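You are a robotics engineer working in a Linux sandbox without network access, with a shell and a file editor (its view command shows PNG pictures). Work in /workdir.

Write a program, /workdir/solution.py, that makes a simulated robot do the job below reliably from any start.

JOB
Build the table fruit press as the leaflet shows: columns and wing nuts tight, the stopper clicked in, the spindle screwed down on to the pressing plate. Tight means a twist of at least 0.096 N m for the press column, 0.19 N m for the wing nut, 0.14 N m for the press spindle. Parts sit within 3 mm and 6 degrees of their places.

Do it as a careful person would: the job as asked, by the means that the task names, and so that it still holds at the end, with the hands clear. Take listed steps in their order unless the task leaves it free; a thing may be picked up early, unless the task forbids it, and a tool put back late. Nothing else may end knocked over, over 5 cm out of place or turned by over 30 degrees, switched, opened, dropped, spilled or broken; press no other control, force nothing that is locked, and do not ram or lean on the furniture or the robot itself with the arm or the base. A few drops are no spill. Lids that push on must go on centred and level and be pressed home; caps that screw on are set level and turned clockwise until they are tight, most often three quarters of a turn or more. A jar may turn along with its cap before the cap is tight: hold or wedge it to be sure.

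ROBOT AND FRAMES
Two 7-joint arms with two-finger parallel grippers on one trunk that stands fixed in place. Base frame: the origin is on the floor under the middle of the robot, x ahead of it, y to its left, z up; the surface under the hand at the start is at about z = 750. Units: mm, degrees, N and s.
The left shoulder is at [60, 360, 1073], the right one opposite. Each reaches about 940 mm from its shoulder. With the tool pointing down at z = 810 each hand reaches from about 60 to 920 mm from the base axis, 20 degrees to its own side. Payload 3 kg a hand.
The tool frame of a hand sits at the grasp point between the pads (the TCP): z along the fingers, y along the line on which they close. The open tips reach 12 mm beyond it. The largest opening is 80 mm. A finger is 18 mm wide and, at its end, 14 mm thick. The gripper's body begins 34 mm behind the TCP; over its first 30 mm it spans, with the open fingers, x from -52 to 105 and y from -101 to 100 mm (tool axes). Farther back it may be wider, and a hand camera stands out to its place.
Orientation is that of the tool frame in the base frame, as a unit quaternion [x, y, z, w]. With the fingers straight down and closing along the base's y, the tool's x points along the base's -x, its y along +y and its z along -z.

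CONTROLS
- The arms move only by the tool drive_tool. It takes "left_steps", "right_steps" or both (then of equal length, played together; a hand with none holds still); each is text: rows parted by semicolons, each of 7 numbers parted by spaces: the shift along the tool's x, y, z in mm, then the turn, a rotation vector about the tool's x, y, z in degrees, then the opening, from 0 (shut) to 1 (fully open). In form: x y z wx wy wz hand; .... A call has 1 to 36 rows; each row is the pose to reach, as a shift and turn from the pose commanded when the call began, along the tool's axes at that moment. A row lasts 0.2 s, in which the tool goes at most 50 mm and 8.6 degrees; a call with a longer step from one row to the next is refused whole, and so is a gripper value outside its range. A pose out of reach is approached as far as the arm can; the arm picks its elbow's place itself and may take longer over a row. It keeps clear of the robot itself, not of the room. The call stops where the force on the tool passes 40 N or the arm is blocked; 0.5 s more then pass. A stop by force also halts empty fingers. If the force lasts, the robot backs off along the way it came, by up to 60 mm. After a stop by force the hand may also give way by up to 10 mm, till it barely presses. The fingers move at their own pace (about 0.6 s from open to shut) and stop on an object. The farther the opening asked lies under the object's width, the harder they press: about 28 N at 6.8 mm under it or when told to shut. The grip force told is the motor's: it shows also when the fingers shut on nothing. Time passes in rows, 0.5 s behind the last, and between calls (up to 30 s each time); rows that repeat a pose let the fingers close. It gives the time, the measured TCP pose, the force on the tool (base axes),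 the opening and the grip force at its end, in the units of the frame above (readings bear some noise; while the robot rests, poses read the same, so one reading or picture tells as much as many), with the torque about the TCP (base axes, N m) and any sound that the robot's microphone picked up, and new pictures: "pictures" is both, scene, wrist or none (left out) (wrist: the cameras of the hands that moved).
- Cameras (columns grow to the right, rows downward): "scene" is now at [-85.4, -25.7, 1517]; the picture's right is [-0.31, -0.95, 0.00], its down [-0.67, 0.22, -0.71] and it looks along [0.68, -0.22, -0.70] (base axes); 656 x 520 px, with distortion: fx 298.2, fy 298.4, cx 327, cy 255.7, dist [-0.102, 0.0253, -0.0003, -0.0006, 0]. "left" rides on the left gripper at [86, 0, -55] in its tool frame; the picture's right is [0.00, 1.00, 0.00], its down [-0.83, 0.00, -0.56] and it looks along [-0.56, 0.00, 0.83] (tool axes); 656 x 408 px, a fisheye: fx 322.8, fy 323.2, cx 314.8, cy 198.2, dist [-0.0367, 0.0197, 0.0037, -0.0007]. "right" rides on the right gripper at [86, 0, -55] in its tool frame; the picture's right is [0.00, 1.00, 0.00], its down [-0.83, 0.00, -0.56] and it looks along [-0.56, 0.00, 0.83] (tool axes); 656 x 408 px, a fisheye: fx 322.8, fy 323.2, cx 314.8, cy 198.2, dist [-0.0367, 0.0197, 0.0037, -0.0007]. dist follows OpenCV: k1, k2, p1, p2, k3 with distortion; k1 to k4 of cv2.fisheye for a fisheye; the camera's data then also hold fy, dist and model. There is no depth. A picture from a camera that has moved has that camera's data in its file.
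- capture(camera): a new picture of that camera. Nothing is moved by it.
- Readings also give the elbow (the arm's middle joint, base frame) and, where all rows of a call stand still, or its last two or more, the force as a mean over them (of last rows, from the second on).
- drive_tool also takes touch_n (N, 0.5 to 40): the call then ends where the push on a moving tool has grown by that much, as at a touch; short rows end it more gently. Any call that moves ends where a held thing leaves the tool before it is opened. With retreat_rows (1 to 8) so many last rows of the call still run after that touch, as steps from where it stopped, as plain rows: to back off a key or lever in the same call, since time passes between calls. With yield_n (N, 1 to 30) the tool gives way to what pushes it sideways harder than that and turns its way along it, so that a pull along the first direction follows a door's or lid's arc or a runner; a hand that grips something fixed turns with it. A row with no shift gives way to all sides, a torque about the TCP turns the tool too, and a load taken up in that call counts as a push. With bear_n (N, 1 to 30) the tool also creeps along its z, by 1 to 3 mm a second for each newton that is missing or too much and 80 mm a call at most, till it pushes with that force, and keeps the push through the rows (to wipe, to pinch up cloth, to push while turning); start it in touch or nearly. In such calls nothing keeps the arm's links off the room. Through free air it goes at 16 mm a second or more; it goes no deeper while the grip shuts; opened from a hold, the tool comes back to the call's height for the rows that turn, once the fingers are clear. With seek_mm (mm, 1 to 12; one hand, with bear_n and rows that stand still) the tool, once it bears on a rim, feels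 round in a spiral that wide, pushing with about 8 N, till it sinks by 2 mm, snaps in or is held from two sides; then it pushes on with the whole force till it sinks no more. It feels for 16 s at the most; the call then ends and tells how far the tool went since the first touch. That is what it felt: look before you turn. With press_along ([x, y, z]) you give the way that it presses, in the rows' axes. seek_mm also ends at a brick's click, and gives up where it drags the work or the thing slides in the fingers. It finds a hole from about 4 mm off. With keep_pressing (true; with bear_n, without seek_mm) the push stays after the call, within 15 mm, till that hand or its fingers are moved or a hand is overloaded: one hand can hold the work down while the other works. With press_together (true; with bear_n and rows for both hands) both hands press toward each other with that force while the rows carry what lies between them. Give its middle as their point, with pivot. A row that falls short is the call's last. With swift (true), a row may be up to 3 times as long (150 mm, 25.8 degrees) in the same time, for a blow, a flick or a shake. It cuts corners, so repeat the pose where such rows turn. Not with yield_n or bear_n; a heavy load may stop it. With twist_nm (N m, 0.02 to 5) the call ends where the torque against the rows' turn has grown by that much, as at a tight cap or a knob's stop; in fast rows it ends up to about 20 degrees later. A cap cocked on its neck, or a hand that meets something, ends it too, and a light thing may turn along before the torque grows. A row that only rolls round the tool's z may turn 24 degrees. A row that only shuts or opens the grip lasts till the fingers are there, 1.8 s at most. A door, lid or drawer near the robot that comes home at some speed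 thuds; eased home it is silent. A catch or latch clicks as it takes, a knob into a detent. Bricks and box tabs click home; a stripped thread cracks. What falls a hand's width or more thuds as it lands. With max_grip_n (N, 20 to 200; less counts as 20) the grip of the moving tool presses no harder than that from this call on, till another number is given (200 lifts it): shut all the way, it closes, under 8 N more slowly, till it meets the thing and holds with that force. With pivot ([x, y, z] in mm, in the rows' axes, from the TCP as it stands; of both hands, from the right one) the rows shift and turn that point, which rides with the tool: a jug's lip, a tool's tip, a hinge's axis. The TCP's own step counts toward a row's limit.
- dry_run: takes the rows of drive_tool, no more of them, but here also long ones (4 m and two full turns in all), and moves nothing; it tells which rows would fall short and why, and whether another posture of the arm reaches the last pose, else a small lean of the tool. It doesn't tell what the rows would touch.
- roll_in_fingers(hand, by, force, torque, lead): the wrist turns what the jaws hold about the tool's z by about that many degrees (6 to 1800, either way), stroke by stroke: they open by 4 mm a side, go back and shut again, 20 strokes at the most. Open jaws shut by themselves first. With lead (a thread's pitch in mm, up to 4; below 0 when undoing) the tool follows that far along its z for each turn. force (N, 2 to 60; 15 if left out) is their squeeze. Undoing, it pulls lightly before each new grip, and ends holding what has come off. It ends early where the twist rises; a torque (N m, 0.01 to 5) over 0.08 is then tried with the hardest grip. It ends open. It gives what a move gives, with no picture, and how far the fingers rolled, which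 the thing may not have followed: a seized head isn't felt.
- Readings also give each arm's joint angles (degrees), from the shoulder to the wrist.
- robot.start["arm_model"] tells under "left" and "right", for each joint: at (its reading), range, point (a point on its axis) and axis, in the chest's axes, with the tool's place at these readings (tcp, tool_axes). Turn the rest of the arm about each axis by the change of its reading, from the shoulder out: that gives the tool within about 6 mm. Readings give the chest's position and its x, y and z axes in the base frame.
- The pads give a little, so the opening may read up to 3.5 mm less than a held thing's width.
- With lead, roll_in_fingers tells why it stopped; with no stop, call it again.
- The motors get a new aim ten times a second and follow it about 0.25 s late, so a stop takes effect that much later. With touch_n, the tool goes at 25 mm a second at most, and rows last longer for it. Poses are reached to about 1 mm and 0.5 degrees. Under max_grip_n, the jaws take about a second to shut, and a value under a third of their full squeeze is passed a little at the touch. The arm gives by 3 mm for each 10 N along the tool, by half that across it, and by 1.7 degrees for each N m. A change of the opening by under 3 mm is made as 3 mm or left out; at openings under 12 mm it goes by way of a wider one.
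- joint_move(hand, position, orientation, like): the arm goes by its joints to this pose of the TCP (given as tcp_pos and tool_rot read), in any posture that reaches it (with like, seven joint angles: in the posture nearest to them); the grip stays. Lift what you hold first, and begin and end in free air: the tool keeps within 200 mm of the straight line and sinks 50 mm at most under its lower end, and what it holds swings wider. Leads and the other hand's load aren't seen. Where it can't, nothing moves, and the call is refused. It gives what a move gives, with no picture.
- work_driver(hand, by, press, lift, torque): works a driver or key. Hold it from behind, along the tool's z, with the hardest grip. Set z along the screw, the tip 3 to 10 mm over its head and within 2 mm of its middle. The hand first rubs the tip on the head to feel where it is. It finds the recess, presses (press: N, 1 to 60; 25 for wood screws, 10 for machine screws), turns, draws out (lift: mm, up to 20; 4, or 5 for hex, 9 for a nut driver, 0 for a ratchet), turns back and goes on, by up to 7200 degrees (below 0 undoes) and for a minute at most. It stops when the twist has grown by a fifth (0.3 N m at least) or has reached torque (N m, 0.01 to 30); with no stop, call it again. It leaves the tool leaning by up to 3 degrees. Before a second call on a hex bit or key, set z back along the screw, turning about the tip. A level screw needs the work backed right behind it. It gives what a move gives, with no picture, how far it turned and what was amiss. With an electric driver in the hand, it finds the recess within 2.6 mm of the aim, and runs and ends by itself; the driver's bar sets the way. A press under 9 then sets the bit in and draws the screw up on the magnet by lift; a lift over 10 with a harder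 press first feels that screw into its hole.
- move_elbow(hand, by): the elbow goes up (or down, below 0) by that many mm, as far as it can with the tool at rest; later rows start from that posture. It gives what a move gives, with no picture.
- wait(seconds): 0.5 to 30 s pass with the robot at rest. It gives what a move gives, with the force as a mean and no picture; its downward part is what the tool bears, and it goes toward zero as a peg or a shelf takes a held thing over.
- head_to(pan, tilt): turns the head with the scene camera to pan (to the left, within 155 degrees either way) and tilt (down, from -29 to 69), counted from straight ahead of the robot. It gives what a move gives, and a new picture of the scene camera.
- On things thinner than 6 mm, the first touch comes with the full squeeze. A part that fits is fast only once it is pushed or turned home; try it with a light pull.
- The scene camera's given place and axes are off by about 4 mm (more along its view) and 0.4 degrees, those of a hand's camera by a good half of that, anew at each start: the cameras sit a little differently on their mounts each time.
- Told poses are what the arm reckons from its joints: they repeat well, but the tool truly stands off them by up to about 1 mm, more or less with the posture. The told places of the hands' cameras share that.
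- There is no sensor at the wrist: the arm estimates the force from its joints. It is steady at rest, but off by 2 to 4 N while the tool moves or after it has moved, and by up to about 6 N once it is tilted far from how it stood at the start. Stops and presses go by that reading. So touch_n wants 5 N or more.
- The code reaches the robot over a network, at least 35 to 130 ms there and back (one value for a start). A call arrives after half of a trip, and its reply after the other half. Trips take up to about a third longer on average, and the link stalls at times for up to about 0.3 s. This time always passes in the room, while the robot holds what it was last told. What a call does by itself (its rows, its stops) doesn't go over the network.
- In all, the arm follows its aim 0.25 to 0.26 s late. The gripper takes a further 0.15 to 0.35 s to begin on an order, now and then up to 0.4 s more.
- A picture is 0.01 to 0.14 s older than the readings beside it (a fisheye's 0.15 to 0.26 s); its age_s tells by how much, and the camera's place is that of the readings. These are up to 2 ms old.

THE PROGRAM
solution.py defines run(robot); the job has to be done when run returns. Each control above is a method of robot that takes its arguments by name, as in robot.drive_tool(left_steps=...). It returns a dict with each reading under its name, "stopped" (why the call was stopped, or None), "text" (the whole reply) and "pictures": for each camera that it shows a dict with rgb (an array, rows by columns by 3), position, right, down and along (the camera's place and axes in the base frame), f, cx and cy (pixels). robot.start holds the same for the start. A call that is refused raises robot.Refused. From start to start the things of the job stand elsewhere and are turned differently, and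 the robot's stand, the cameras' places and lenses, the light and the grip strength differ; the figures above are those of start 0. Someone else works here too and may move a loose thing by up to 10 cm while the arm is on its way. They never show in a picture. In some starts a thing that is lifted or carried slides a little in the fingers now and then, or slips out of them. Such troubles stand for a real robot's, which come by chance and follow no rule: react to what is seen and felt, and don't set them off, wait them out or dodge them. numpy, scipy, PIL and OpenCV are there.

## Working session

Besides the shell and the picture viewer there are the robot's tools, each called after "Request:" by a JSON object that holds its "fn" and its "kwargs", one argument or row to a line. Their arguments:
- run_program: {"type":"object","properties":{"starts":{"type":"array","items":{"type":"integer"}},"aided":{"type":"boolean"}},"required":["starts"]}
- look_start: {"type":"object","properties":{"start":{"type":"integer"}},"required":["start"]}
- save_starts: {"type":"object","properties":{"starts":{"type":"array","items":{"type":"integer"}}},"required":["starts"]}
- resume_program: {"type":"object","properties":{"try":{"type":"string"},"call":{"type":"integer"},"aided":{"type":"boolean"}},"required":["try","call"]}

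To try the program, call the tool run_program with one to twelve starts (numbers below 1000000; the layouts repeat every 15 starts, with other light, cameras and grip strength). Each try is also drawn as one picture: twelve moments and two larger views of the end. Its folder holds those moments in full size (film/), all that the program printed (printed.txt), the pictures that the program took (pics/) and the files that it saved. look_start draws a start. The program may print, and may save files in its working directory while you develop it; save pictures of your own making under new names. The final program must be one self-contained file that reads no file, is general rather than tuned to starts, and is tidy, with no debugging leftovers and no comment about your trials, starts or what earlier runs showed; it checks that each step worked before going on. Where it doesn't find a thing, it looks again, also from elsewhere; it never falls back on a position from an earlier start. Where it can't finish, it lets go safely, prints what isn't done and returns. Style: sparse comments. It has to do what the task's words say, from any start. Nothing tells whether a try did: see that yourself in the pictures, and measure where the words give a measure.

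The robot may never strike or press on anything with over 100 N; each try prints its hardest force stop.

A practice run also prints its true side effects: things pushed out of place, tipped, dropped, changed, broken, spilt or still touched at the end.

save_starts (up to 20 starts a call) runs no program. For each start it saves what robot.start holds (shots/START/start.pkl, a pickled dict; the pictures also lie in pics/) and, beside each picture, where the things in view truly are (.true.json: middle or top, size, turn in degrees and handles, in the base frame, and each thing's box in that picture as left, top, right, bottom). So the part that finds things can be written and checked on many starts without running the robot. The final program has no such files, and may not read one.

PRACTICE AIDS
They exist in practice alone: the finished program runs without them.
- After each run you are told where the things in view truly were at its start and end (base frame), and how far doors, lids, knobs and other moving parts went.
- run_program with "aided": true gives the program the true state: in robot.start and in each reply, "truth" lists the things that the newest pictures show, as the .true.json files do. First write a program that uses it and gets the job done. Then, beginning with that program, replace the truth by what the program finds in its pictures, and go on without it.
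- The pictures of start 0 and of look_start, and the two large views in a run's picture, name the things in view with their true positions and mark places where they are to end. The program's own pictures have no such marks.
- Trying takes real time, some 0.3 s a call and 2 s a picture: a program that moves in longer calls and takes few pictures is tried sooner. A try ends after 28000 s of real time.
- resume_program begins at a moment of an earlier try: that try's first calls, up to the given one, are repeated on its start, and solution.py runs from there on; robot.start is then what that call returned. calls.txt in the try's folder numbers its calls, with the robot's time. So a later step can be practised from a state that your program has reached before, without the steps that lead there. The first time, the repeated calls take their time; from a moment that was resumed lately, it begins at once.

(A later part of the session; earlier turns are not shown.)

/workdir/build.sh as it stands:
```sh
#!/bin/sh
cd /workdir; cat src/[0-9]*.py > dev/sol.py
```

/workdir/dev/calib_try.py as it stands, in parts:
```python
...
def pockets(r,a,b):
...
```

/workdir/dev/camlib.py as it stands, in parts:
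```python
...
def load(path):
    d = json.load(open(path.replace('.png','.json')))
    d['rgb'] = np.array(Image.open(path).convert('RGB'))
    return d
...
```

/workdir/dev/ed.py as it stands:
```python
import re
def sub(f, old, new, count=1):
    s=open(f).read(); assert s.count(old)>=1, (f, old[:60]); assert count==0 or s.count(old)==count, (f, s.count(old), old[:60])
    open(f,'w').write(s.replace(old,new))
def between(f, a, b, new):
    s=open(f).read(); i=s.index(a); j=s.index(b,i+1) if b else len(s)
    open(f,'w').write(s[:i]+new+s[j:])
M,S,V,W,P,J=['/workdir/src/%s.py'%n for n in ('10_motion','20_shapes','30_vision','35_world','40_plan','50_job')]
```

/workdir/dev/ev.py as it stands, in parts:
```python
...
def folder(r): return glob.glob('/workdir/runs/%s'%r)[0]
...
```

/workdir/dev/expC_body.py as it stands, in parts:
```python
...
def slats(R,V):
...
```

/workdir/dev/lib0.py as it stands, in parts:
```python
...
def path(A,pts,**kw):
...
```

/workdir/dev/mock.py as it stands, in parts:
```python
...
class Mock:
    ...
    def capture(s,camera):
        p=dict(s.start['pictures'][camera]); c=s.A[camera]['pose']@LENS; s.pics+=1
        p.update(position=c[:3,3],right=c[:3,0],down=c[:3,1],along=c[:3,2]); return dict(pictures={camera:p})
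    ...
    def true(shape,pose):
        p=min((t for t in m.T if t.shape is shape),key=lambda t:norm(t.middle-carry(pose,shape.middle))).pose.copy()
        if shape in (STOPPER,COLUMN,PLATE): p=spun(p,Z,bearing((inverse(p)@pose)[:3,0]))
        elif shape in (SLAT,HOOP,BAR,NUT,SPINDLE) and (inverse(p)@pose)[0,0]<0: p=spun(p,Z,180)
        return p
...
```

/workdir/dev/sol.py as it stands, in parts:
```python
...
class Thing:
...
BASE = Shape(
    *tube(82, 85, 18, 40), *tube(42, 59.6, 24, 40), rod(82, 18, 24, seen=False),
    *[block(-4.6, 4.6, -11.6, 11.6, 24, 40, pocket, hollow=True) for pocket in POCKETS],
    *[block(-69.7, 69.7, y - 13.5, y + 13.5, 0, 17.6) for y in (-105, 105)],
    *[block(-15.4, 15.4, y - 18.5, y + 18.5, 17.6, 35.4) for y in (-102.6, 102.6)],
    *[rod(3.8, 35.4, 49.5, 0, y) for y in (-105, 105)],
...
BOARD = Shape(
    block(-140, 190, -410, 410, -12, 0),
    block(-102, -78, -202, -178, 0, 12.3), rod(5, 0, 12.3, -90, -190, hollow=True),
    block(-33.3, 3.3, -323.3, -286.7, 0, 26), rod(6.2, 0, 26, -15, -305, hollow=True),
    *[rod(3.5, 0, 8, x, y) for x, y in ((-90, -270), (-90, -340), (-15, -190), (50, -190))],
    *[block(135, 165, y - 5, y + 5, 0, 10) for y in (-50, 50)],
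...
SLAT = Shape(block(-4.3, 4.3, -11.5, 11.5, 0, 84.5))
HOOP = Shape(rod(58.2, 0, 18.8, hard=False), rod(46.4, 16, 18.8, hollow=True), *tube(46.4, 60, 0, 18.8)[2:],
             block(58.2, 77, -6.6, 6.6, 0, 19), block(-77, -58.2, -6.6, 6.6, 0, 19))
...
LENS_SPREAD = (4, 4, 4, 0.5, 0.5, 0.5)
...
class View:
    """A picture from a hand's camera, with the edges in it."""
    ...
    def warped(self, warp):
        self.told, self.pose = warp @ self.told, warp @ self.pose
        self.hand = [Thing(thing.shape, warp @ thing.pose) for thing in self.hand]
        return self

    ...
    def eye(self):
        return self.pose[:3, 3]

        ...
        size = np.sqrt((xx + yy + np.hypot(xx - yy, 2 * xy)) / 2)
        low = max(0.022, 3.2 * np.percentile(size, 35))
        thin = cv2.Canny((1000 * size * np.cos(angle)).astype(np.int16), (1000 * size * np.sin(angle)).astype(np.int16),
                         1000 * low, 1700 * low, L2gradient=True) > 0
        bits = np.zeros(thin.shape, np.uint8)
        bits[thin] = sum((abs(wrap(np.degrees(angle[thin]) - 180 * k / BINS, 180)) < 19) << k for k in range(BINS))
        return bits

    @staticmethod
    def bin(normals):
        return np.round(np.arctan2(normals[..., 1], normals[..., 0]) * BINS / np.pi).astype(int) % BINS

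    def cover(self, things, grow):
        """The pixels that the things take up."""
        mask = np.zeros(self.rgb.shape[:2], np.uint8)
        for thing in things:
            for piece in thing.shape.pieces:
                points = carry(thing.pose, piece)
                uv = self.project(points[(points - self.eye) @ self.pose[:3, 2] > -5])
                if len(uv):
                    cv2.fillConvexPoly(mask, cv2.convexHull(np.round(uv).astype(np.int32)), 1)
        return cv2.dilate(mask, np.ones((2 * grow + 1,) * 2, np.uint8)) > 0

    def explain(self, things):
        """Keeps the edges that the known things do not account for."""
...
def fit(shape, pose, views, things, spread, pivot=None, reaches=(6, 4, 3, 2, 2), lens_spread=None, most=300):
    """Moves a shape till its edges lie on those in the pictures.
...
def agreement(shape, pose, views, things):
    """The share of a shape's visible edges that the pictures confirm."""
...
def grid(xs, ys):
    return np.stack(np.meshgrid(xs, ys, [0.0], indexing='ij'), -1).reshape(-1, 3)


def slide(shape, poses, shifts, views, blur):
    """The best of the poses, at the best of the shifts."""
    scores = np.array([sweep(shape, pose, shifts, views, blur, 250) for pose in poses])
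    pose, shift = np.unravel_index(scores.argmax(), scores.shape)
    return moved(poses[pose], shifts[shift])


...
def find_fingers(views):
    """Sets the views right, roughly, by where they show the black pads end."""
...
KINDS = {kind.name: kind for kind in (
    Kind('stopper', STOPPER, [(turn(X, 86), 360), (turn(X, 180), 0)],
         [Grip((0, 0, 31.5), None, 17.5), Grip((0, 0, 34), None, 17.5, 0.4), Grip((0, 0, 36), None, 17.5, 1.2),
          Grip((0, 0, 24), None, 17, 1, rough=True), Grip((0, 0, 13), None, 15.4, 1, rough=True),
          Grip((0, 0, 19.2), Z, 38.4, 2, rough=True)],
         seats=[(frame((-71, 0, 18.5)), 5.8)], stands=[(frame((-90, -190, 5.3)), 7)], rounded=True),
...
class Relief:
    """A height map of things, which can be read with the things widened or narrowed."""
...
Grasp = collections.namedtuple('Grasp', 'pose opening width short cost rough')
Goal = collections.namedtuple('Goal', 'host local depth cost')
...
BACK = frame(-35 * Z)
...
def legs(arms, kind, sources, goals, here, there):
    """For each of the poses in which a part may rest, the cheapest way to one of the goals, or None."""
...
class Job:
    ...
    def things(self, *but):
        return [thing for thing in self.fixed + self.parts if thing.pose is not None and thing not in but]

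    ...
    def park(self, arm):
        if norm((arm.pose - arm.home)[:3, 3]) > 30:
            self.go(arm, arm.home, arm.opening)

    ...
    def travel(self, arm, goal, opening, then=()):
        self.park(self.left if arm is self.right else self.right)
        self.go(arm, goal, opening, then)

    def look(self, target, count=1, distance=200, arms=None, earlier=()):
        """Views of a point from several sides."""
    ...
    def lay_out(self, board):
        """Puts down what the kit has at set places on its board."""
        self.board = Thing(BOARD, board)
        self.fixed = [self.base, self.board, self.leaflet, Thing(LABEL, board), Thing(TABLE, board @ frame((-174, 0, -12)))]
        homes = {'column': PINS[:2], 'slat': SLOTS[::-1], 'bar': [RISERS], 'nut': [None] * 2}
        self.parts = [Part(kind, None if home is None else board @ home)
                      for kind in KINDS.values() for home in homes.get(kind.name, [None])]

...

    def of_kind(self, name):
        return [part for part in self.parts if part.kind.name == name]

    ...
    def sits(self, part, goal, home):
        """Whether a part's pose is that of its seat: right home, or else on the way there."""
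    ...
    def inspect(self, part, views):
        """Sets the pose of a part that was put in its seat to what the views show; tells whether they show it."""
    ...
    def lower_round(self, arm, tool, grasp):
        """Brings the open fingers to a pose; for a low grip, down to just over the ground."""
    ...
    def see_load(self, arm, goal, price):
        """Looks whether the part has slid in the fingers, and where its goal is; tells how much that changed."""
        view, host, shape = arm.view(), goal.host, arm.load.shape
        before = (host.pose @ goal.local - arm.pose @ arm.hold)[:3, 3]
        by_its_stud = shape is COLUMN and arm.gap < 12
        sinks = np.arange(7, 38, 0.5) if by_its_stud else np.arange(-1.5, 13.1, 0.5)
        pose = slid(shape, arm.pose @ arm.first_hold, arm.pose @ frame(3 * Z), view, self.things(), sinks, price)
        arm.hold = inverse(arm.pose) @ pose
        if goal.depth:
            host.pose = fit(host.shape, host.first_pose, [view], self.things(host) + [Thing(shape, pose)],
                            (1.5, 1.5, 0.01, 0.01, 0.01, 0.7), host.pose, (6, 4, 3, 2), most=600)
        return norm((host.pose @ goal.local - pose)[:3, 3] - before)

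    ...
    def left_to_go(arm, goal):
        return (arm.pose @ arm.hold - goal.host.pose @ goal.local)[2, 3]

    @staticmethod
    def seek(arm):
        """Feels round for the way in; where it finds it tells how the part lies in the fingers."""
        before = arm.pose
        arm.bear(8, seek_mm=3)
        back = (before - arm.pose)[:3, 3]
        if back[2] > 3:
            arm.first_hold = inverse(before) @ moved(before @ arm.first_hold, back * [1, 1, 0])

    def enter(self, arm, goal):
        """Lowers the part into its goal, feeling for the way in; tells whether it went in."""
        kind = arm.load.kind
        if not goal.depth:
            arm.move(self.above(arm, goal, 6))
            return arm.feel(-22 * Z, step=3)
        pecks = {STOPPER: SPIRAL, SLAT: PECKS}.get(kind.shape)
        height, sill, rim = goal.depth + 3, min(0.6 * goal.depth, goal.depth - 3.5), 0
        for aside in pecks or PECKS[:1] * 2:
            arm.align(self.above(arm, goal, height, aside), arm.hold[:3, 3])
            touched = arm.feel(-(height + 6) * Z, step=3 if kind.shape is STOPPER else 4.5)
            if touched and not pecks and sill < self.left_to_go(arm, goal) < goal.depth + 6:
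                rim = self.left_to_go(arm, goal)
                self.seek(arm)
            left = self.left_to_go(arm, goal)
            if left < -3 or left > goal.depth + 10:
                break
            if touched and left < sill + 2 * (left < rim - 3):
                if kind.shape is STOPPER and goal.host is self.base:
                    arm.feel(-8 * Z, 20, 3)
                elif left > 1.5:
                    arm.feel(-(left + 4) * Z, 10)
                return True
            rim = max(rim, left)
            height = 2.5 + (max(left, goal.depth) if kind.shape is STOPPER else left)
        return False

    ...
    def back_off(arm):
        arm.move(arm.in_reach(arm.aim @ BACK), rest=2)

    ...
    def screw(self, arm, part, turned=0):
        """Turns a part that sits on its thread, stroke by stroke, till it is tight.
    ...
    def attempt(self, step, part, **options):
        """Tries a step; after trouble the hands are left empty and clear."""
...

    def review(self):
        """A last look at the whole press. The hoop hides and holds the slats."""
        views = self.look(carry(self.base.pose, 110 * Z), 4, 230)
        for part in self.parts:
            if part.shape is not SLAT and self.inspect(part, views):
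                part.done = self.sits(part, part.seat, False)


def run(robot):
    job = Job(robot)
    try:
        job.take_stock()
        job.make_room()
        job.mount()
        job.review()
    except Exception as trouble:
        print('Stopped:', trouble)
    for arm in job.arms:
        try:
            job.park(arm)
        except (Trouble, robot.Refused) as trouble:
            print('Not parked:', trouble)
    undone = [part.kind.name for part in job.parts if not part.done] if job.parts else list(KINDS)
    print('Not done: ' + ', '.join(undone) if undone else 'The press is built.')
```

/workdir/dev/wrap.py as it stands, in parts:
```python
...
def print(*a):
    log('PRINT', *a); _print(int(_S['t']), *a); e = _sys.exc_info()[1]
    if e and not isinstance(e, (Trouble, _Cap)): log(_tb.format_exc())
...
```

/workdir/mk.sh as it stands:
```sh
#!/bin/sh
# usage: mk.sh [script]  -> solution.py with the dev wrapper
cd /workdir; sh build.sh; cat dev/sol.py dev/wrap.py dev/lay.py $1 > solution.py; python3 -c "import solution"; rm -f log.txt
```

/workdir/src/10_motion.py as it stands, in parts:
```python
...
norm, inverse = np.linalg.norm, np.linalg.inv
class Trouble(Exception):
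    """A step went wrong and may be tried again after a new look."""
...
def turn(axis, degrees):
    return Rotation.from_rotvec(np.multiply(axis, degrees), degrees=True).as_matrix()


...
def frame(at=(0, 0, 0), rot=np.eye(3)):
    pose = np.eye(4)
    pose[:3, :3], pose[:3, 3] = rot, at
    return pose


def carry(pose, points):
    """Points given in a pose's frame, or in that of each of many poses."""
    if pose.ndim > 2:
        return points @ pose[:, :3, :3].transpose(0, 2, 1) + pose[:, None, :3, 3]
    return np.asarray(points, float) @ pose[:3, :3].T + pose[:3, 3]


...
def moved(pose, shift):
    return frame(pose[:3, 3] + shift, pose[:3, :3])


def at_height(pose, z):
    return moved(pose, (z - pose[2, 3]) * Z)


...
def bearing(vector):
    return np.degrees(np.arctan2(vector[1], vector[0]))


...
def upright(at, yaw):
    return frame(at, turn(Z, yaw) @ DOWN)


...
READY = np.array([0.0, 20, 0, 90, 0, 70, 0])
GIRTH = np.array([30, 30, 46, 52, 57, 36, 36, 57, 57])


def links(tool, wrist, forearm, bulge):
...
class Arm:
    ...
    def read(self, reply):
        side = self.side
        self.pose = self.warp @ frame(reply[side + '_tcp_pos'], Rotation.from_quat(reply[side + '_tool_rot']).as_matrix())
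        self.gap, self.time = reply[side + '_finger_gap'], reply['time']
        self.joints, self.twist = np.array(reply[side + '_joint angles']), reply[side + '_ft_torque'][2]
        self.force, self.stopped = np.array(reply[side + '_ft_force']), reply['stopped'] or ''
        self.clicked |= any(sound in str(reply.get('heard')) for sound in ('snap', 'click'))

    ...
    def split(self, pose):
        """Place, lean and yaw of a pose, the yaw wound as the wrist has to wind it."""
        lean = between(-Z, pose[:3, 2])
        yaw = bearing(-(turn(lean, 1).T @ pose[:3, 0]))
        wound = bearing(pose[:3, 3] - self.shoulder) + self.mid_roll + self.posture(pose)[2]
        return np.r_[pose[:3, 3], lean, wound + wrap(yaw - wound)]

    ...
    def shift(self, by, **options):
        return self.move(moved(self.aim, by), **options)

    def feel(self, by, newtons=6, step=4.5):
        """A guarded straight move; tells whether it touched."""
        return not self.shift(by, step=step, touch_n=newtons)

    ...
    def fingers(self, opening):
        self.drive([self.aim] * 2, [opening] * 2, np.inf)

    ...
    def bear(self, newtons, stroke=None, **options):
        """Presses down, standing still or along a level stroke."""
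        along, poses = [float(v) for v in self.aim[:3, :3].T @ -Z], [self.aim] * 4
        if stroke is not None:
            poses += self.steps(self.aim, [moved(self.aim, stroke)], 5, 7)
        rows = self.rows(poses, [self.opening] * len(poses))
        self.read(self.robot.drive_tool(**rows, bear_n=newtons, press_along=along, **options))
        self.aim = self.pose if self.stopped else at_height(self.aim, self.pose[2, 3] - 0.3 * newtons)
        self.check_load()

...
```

View /tmp/a.png

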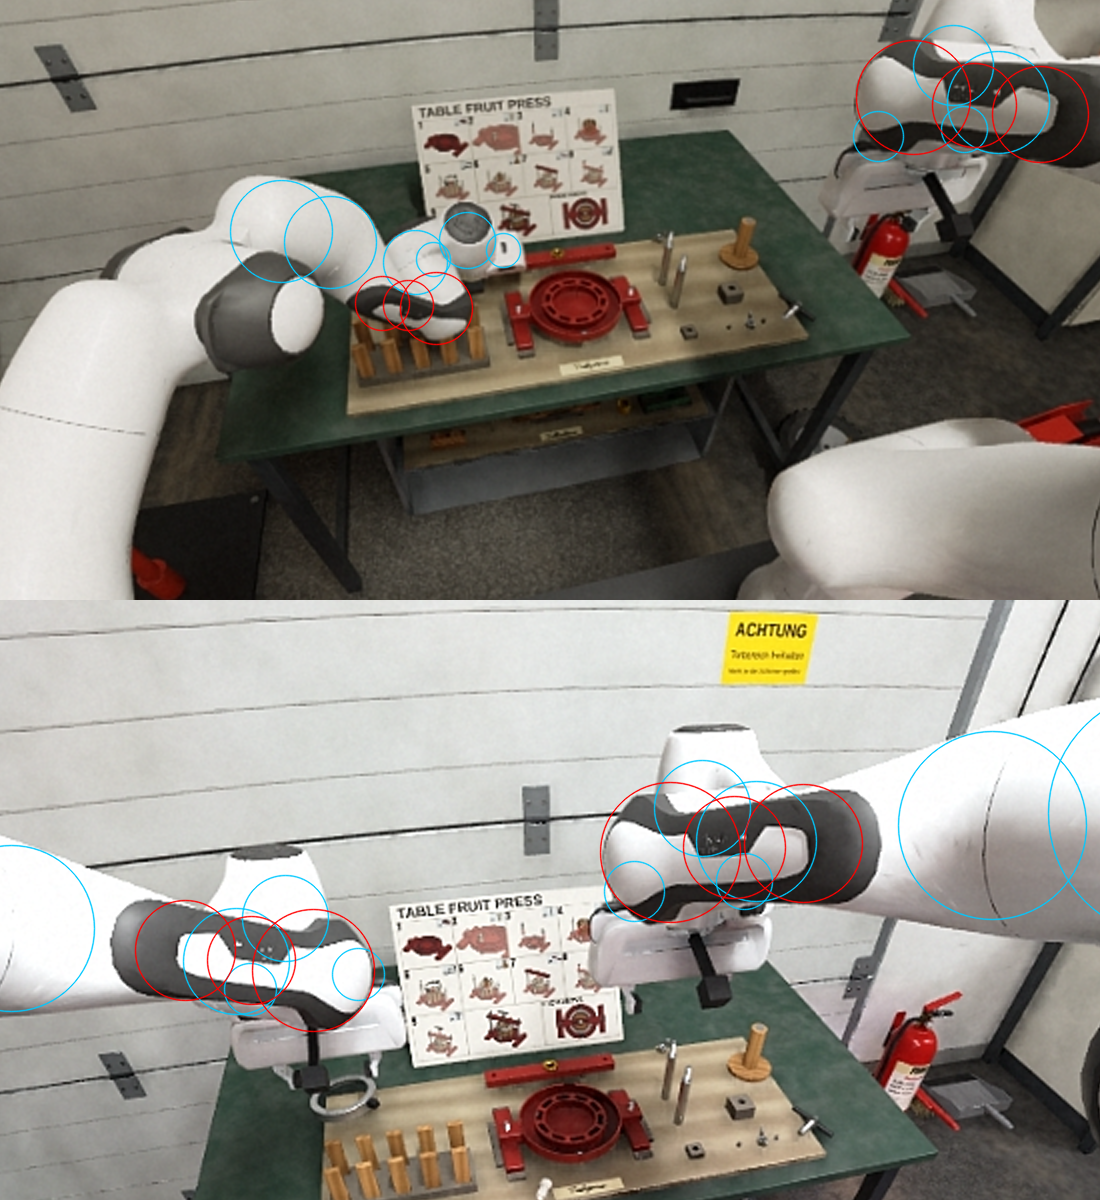

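```bash
cd /workdir && cat > dev/t68.py <<'E'
"""t68.py FOLDER... : the hoop in the last four hand pictures"""
import sys; sys.path.insert(0,'/workdir/dev')
from ev import *
from multiprocessing import Pool
def calib(d):
    fs=sorted([f for f in glob.glob(d+'/pics/*t.png') if not os.path.basename(f).startswith('000')],key=lambda f:int(os.path.basename(f).split('_')[0]))
    k=int(d.split('start')[1])%15
    st=json.load(open(glob.glob('/workdir/shots/%d/pics/*scene.true.json'%k)[0])); st=st if isinstance(st,list) else next(v for v in st.values() if isinstance(v,list))
    bar=next(t for t in st if 'bar' in t['name']); c=np.array(bar.get('centre',bar.get('middle')),float)-[150,0,0]; c[2]=762
    vs=[View(camlib.load(f),np.eye(4),79.9) for f in fs[:4]]
    find_fingers(vs)
    for v in vs: v.explain([])
    pose=slide(BASE,[frame(c)],grid(*[np.arange(-12,13,2)]*2),vs,3)
    sp=(10,10,8,.01,.01,5)
    pose=fit(BASE,pose,vs,[],sp,pose,(8,6,4),None,500); base=fit(BASE,pose,vs,[],sp,pose,(4,3,3,2,2),LENS_SPREAD,500)
    lens={'right':inverse(vs[0].told)@vs[0].pose}
    ls=[View(camlib.load(f),np.eye(4),79.9) for f in fs if 'left' in f][:5]; find_fingers(ls)
    seen=fit(BOARD,base,ls,[Thing(BASE,base)],(.5,.5,.3,.01,.01,.1),base,(6,4,3,2,2),LENS_SPREAD,800)
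    lens['left']=inverse(ls[0].told)@ls[0].pose; warp=base@inverse(seen)
    return fs,base,lens,warp
def one(d):
    fs,base,lens,warp=calib(d)
    views=[View(camlib.load(f),lens['left' if 'left' in f else 'right'],79.9).warped(warp if 'left' in f else np.eye(4)) for f in fs[-4:]]
    th=[Thing(BOARD,base)]+[Thing(k.shape,moved(base@l,-k.travel*Z)) for k in KINDS.values() for l,_ in k.seats if k.shape is not HOOP]
    seat=base@frame((0,0,93))
    b=fit(BASE,base,views,th+[Thing(HOOP,seat)],(1.5,1.5,.01,.01,.01,.7),base,(6,4,3,2),most=600)
    th.append(Thing(BASE,b)); seat=b@frame((0,0,93))
    for v in views: v.explain(th)
    p=slide(HOOP,[seat],grid(*[np.arange(-7,7.1,.5)]*2),views,.8)
    q=fit(HOOP,p,views,th,(3,3,.5,1,1,3),None,(4,3,2,2))
    q2=fit(HOOP,seat,views,th,(3,3,.5,1,1,3),None,(9,6,4,3,2,2))
    return '%s base %s slide %s fit %s %.2f direct %s %.2f'%(d[-12:],(b-base)[:2,3],(p-seat)[:2,3],(q-seat)[:3,3],agreement(HOOP,q,views,th),(q2-seat)[:3,3],agreement(HOOP,q2,views,th))
if __name__=='__main__':
    for l in Pool(4).imap(one,sys.argv[1:]): print(l)
E
nproc; python3 dev/t68.py runs/036_* runs/035_* runs/033_*
```

```text
2
036_start600 base [-0.46 -1.32] slide [ 0.5 -1. ] fit [ 0.14 -0.82  0.04] 0.17 direct [ 0.14 -0.8   0.05] 0.18
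036_start601 base [ 0.45 -0.96] slide [ 1.5 -0.5] fit [ 0.6  -0.36  0.59] 0.18 direct [ 0.54 -0.34  0.55] 0.19
036_start602 base [ 0.7  -1.14] slide [1. 0.] fit [0.79 0.29 0.12] 0.17 direct [0.79 0.29 0.12] 0.17
036_start603 base [0.55 0.16] slide [-0.5 -0.5] fit [-0.25 -0.28 -0.8 ] 0.16 direct [-0.23 -0.3  -0.77] 0.16
036_start604 base [-1.18 -1.3 ] slide [-4.  -0.5] fit [-3.96 -0.81  0.44] 0.22 direct [-3.44 -0.58  0.46] 0.21
036_start605 base [-0.94 -1.58] slide [-0.5 -0.5] fit [-0.48 -0.52  0.28] 0.20 direct [-0.47 -0.51  0.28] 0.20
036_start606 base [-1.15 -0.23] slide [-0.5 -0.5] fit [-0.14 -0.57 -0.08] 0.18 direct [-0.03 -0.48  0.02] 0.18
036_start607 base [ 0.41 -0.46] slide [-1.  -0.5] fit [-1.1  -0.73 -0.27] 0.17 direct [-1.09 -0.72 -0.27] 0.17
036_start608 base [ 0.18 -1.07] slide [ 0.5 -1. ] fit [ 0.39 -0.45  0.53] 0.18 direct [ 0.38 -0.45  0.52] 0.18
036_start609 base [-1.02 -0.41] slide [ 0.5 -1.5] fit [ 0.1  -1.11 -0.04] 0.13 direct [ 0.08 -1.08 -0.04] 0.13
036_start610 base [ 0.16 -1.18] slide [0.5 0. ] fit [ 0.11 -0.09 -0.05] 0.18 direct [ 0.23 -0.17  0.18] 0.17
036_start611 base [ 1.49 -0.37] slide [1.5 0. ] fit [ 0.82 -0.11  0.47] 0.18 direct [ 0.78 -0.09  0.49] 0.18
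035_start510 base [-1.1  -0.49] slide [ 0.5 -0.5] fit [ 0.6   0.06 -0.05] 0.17 direct [ 0.6   0.07 -0.05] 0.17
035_start513 base [ 0.41 -1.42] slide [2.  0.5] fit [0.93 0.53 0.35] 0.17 direct [0.83 0.59 0.39] 0.17
035_start514 base [-0.02  0.25] slide [-1.5 -0.5] fit [-1.23 -0.35 -0.14] 0.17 direct [-1.21 -0.25 -0.18] 0.18
035_start515 base [ 1.99 -0.54] slide [0.5 0. ] fit [-0.58 -0.45  0.1 ] 0.18 direct [-0.61 -0.46  0.07] 0.18
035_start517 base [ 1.33 -0.71] slide [2.  0.5] fit [ 1.73  0.09 -0.14] 0.18 direct [ 1.7   0.11 -0.1 ] 0.18
035_start518 base [-0.59 -0.15] slide [ 0.5 -1. ] fit [-0.07 -1.05  0.06] 0.16 direct [-0.37 -0.98 -0.17] 0.15
035_start520 base [0.51 0.4 ] slide [1. 2.] fit [0.85 0.58 0.2 ] 0.17 direct [0.86 0.52 0.21] 0.18
035_start521 base [-1.3   0.07] slide [ 0.5 -0.5] fit [ 0.93 -0.22  0.3 ] 0.17 direct [ 0.9  -0.19  0.31] 0.17
035_start522 base [1.13 0.13] slide [1. 0.] fit [ 0.18 -0.49  0.43] 0.18 direct [ 0.16 -0.5   0.43] 0.18
035_start523 base [ 0.77 -0.32] slide [ 2.  -0.5] fit [ 0.55 -0.76  0.54] 0.20 direct [ 0.55 -0.79  0.55] 0.20
035_start525 base [-0.36 -1.08] slide [ 0.5 -1.5] fit [ 0.35 -0.45  0.25] 0.17 direct [ 0.36 -0.43  0.26] 0.16
035_start530 base [-0.67 -0.66] slide [-1.  0.] fit [-1.56  0.15 -0.14] 0.19 direct [-1.65  0.23 -0.28] 0.19
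033_start403 base [-0.05  0.12] slide [-2.  0.] fit [-1.26 -0.16  0.04] 0.16 direct [-1.15 -0.18  0.03] 0.16
033_start405 base [-0.25  0.67] slide [-5. -4.] fit [-3.49 -3.38  0.07] 0.12 direct [ 0.35 -1.38 -0.06] 0.10
033_start408 base [-0.79 -1.09] slide [1.5 1.5] fit [0.49 0.66 0.04] 0.14 direct [0.36 0.66 0.05] 0.14
033_start500 base [ 0.62 -0.83] slide [1. 0.] fit [-0.33  0.48  0.48] 0.17 direct [-0.36  0.55  0.58] 0.17
033_start501 base [-0.63  1.25] slide [ 2. -1.] fit [ 1.32 -0.42  0.14] 0.16 direct [ 0.98 -0.45  0.34] 0.16
033_start502 base [0.58 0.18] slide [ 0.5 -1. ] fit [ 0.07 -0.22  0.15] 0.14 direct [-0.2  -0.43  0.49] 0.14
033_start504 base [-1.23 -0.76] slide [-1.  0.] fit [0.27 0.05 0.3 ] 0.13 direct [0.35 0.02 0.28] 0.13
033_start506 base [-0.39  0.41] slide [ 1.5 -0.5] fit [ 1.43 -0.6   0.27] 0.20 direct [ 1.04 -0.72  0.49] 0.20
033_start507 base [ 0.7  -0.59] slide [ 1.5 -1.5] fit [ 0.75 -0.45  0.43] 0.20 direct [ 0.74 -0.43  0.44] 0.20
033_start509 base [-0.74 -0.38] slide [-1. -1.] fit [-0.57 -0.91  0.34] 0.17 direct [-0.54 -0.86  0.35] 0.16
033_start511 base [-0.61 -1.11] slide [-0.5 -0.5] fit [ 0.45 -0.25  0.51] 0.17 direct [ 0.47 -0.23  0.5 ] 0.17
033_start512 base [-0.99 -1.05] slide [ 0. -1.] fit [ 0.32 -0.97  0.4 ] 0.20 direct [ 0.62 -0.81  0.66] 0.19
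```

```bash
cd /workdir && python3 - <<'E'
import sys; sys.path.insert(0,'/workdir/dev')
from ed import *
sub(M,'''        self.aim = self.pose if self.stopped else at_height(self.aim, self.pose[2, 3] - 0.3 * newtons)
''','''        give = np.r_[self.force[:2] / 2, newtons] * GIVE
        self.aim = self.pose if self.stopped else frame(self.pose[:3, 3] - give, self.aim[:3, :3])
''')
sub(M,'''GIRTH = np.array([30, 30, 46, 52, 57, 36, 36, 57, 57])
''','''GIRTH = np.array([30, 30, 46, 52, 57, 36, 36, 57, 57])
GIVE = 0.3  # Millimetres for each newton along the tool; half that across it.
''')
sub(J,'''        arm.bear(8, seek_mm=3)
        back''','''        arm.bear(8, seek_mm=3)
        if not arm.stopped:
            arm.shift((arm.pose - arm.aim)[:3, 3] * [1, 1, 0], step=1)
        back''')
sub(J,'''    def seek(arm):
        """Feels round for the way in; where it finds it tells how the part lies in the fingers."""
        before = arm.pose
''','''    def seek(arm):
        """Feels round for the way in; where it finds it tells how the part lies in the fingers."""
        before = arm.pose
''')
sub(J,'''            if touched and not pecks and sill < self.left_to_go(arm, goal) < goal.depth + 6:
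                rim = self.left_to_go(arm, goal)
                self.seek(arm)
''','''            if touched and not pecks and sill < self.left_to_go(arm, goal) < goal.depth + 6:
                rim = self.left_to_go(arm, goal)
                # A part that only brushed the rim goes in now; feeling round with it inside would rock the press.
                if arm.feel(-(rim + 6) * Z, 9) and self.left_to_go(arm, goal) > sill:
                    self.seek(arm)
''')
between(J,'    def review(self):','def run(robot):','''    def hoop_offset(self, hoop, views):
        """How far the hoop is off the middle of the base, as the slats can lean in their pockets."""
        self.refit(self.base, views, self.things(self.base))
        seat, others = self.base.pose @ hoop.seat.local, self.things(hoop)
        for view in views:
            view.explain(others)
        pose = slide(HOOP, [frame(seat[:3, 3], hoop.pose[:3, :3])], grid(*[np.arange(-7, 7.1, 0.5)] * 2), views, 0.8)
        hoop.pose = fit(HOOP, pose, views, others, (3, 3, 0.5, 1, 1, 3), None, (4, 3, 2, 2))
        return norm((hoop.pose - seat)[:2, 3])

    def centre_hoop(self, hoop):
        """Takes the hoop by a handle and draws the basket upright."""
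        relief = Relief(self.things(hoop))
        leg = legs(self.arms, hoop.kind, [hoop.pose], [hoop.seat], relief, relief)[0]
        if not leg:
            raise Trouble('no hand gets at it')
        arm, grasp, tool = leg.arm, leg.grasp, hoop.pose @ leg.grasp.pose
        self.travel(arm, tool @ BACK, grasp.opening, [tool])
        self.lower_round(arm, tool, grasp)
        arm.fingers(0)
        arm.shift((self.base.pose @ hoop.seat.local - hoop.pose)[:3, 3], step=1, rest=2)
        arm.fingers(grasp.opening)
        self.back_off(arm)

    def review(self):
        """A last look at the whole press. The hoop hides and holds the slats."""
        hoop = self.of_kind('hoop')[0]
        for tries_left in (3, 2, 1, 0):
            views = self.look(carry(self.base.pose, 110 * Z), 4, 230)
            offset = self.hoop_offset(hoop, views)
            if offset < 2.2 or not tries_left:
                break
            self.attempt(self.centre_hoop, hoop)
        for part in self.parts:
            if part.shape is not SLAT and self.inspect(part, views):
                part.done = self.sits(part, part.seat, False)
        hoop.done &= offset < 3


''')
sub(J,'''            host.pose = fit(host.shape, host.first_pose, [view], self.things(host) + [Thing(shape, pose)],
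                            (1.5, 1.5, 0.01, 0.01, 0.01, 0.7), host.pose, (6, 4, 3, 2), most=600)
''','''            self.refit(host, [view], self.things(host) + [Thing(shape, pose)])
''')
sub(J,'''    def of_kind(self, name):''','''    @staticmethod
    def refit(host, views, others):
        """Measures anew where the base or the board is, near where it was first."""
        spread = (1.5, 1.5, 0.01, 0.01, 0.01, 0.7)
        host.pose = fit(host.shape, host.first_pose, views, others, spread, host.pose, (6, 4, 3, 2), most=600)

    def of_kind(self, name):''')
E
sh build.sh
cat > dev/mkres2.py <<'E'
"""mkres2.py FOLDER > script: a finished press, for resume_program"""
from t68 import *
import pickle
d=folder(sys.argv[1]); fs,base,lens,warp=calib(d); st=pickle.load(open('/workdir/shots/%d/start.pkl'%(int(d.split('start')[1])%15),'rb'))
w=pickle.load(open('/workdir/dev/world%d.pkl'%(int(d.split('start')[1])%15),'rb'))
print('_B=',base.tolist()); print('_L=',{k:v.tolist() for k,v in lens.items()}); print('_W=',warp.tolist()); print('_F=',w[4][1].tolist())
print('_M=',json.loads(json.dumps(st['arm_model'],default=lambda a:a.tolist())))
print('''
def restore(robot):
    robot.start=dict(robot.start,arm_model=_M); j=Job(robot); B=np.array(_B)
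    j.base=Thing(BASE,B); j.leaflet.pose=np.array(_F); j.lay_out(B)
    for k in KINDS.values():
        for p,(l,dp) in zip(j.of_kind(k.name),k.seats): p.pose=moved(B@l,-k.travel*Z); p.seat=Goal(j.base,l,dp,0); p.done=True; p.in_stand=False
    for a in j.arms: a.lens=np.array(_L[a.side])
    j.left.warp=np.array(_W); j.left.read(robot.start); j.left.aim=j.left.pose
    return j
''')
E
cd dev && python3 mkres2.py 036_start604 > /tmp/res.py && cd .. && cat >> /tmp/res.py <<'E'
def tr(robot,tag):
    r=robot.capture(camera='right')
    T={}
    for t in r.get('truth') or []: T.setdefault(t['name'].split()[-1],[]).append(np.array(t['centre']))
    print(tag,*['%s %s'%(k,np.mean(v,0)) for k,v in T.items()])
def script(robot):
    j=restore(robot); arm=j.right; part=j.parts[-1]
    arm.opening=0; arm.load=part; arm.grasp=Grasp(np.eye(4),31.5,19.5,0,0,False)
    arm.hold=inverse(arm.pose)@frame((j.base.pose@part.seat.local)[:3,3],turn(Z,bearing(-arm.pose[:3,0])))
    arm.aim=upright((630.0,-211.5,arm.pose[2,3]-2.4),arm.split(arm.pose)[6])
    for nm in ('wind_back','stroke'):
        def mk(f,nm):
            def w(*a): r=f(*a); tr(robot,nm); return r
            return staticmethod(w)
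        setattr(Job,nm,mk(getattr(Job,nm),nm))
    j.screw(arm,part); tr(robot,'screwed')
    _ho=Job.hoop_offset
    def ho(s,h,v): r=_ho(s,h,v); print('offset %.1f'%r,(h.pose-s.base.pose)[:3,3]); tr(robot,'seen'); return r
    Job.hoop_offset=ho
    j.review()
    hoop=j.of_kind('hoop')[0]
    for sh in ((4,0,0),(0,4,0),(-4,-2,0)):
        keep=hoop.seat; hoop.seat=keep._replace(local=moved(keep.local,sh)); j.centre_hoop(hoop); hoop.seat=keep; tr(robot,'pushed %s'%(sh,))
        j.review(); print([p.kind.name for p in j.parts if not p.done])
    for a in j.arms: j.park(a)
E
sh mk.sh /tmp/res.py
```

```text
(no output)
```

Request:
{"fn": "resume_program", "kwargs": {
  "try": "036_start604",
  "call": 837,
  "aided": true
}}

```text
start 604: the program ran to its end; ended at 1504 s after 226 calls; force stops 0; side effects: none; picture: runs/039_start604/film.png
truly, at the start (base frame, mm): basket slat middle [552.0, 162.0, 808.0], turned 0.0 degrees; basket slat middle [552.0, 116.0, 808.0], turned 0.0 degrees; basket slat middle [552.0, 70.0, 808.0], turned 0.0 degrees; basket slat middle [552.0, 24.0, 808.0], turned 0.0 degrees; basket slat middle [552.0, -22.0, 808.0], turned 0.0 degrees; basket slat middle [608.0, 162.0, 808.0], turned 0.0 degrees; basket slat middle [608.0, 116.0, 808.0], turned 0.0 degrees; basket slat middle [608.0, 70.0, 808.0], turned 0.0 degrees; basket slat middle [608.0, 24.0, 808.0], turned 0.0 degrees; basket slat middle [608.0, -22.0, 808.0], turned 0.0 degrees; basket hoop middle [802.0, 165.0, 769.0], turned -39.0 degrees; pressing plate middle [720.0, -584.0, 811.0], turned 60.0 degrees; cross bar middle [780.0, -210.0, 783.0], turned -90.0 degrees; drain stopper middle [512.0, -139.0, 770.0], turned -137.0 degrees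; press column middle [615.0, -400.0, 825.0], turned -90.0 degrees; press column middle [680.0, -400.0, 825.0], turned -90.0 degrees
truly, at the end (base frame, mm): basket slat middle [580.0, -211.0, 829.0], turned 0.0 degrees; basket slat middle [669.0, -182.0, 828.0], turned 36.0 degrees; basket slat middle [669.0, -241.0, 828.0], turned -36.0 degrees; basket slat middle [644.0, -163.0, 828.0], turned -108.0 degrees; basket slat middle [613.0, -259.0, 828.0], turned 72.0 degrees; basket slat middle [588.0, -182.0, 828.0], turned -36.0 degrees; basket slat middle [679.0, -211.0, 828.0], turned 0.0 degrees; basket slat middle [588.0, -241.0, 828.0], turned -144.0 degrees; basket slat middle [644.0, -259.0, 828.0], turned -72.0 degrees; basket slat middle [613.0, -163.0, 828.0], turned 108.0 degrees; basket hoop middle [628.0, -212.0, 865.0], turned -89.0 degrees; pressing plate middle [629.0, -210.0, 835.0], turned 91.0 degrees; cross bar middle [629.0, -212.0, 907.0], turned -90.0 degrees; drain stopper middle [558.0, -211.0, 799.0], turned -78.0 degrees; press column middle [629.0, -316.0, 862.0], turned -90.0 degrees; press column middle [629.0, -106.0, 862.0], turned -75.0 degrees
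.  865.] plate [ 629. -210.  835.] bar [ 630. -212.  907.] stopper [ 558. -211.  799.] column [ 629. -211.  862.]
1240 stroke slat [ 623.  -211.1  828. ] hoop [ 628. -211.  865.] plate [ 629. -210.  835.] bar [ 629. -212.  907.] stopper [ 558. -211.  799.] column [ 629. -211.  862.] nut [ 629. -106.  922.]
1243 screwed slat [ 623.  -211.1  828. ] hoop [ 628. -211.  864.] plate [ 629. -210.  835.] bar [ 629. -212.  907.] stopper [ 558. -211.  799.] column [ 629. -211.  862.] nut [ 629. -106.  922.]
1254 offset 0.7 [-0.6  0.5 93.3]
1254 seen slat [ 628.5 -211.1  828. ] hoop [ 628. -211.  864.] plate [ 629. -210.  835.] bar [ 629. -212.  907.] stopper [ 558. -211.  799.] column [ 629. -211.  862.]
1274 pushed (4, 0, 0) slat [ 628.9 -211.2  828.4] hoop [ 633. -212.  865.] plate [ 629. -210.  835.] bar [ 629. -212.  907.] stopper [ 558. -211.  799.] column [ 629. -211.  862.]
1290 offset 4.4 [ 4.3 -1.  93.6]
1290 seen slat [ 627.2 -216.4  828.4] hoop [ 633. -212.  865.] plate [ 629. -210.  835.] bar [ 629. -212.  907.] stopper [ 558. -211.  799.] column [ 629. -211.  862.] nut [ 629. -106.  922.]
1331 offset 1.0 [ 0.1 -1.  93.6]
1331 seen slat [ 628.5 -211.   828. ] hoop [ 629. -212.  864.] plate [ 629. -210.  835.] bar [ 629. -212.  907.] stopper [ 558. -211.  799.] column [ 629. -211.  862.]
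1331 []
1358 pushed (0, 4, 0) slat [ 628.7 -210.5  828.5] hoop [ 629. -208.  865.] plate [ 629. -210.  835.] bar [ 629. -212.  907.] stopper [ 558. -211.  799.] column [ 629. -211.  862.]
1375 offset 2.8 [ 0.5  2.7 93.5]
1375 seen slat [ 628.7 -210.5  828.5] hoop [ 629. -208.  865.] plate [ 629. -210.  835.] bar [ 629. -212.  907.] stopper [ 558. -211.  799.] column [ 629. -211.  862.]
1414 offset 0.9 [ 0.3  0.8 93.7]
1414 seen slat [ 628.5 -210.9  828.2] hoop [ 629. -210.  865.] plate [ 629. -210.  835.] bar [ 629. -212.  907.] stopper [ 558. -211.  799.] column [ 629. -211.  862.]
1414 []
1435 pushed (-4, -2, 0) slat [ 628.2 -211.2  828.4] hoop [ 625. -212.  865.] plate [ 629. -210.  835.] bar [ 629. -212.  907.] stopper [ 558. -211.  799.] column [ 629. -211.  862.]
1458 offset 3.9 [-3.5 -1.8 93.5]
1458 seen slat [ 628.2 -211.2  828.4] hoop [ 625. -212.  865.] plate [ 629. -210.  835.] bar [ 629. -212.  907.] stopper [ 558. -211.  799.] column [ 629. -211.  862.]
1496 offset 1.3 [-0.4 -1.2 93.5]
1496 seen slat [ 628.7 -211.2  828.1] hoop [ 628. -212.  865.] plate [ 629. -210.  835.] bar [ 629. -212.  907.] stopper [ 558. -211.  799.] column [ 629. -211.  862.]
1496 []
```

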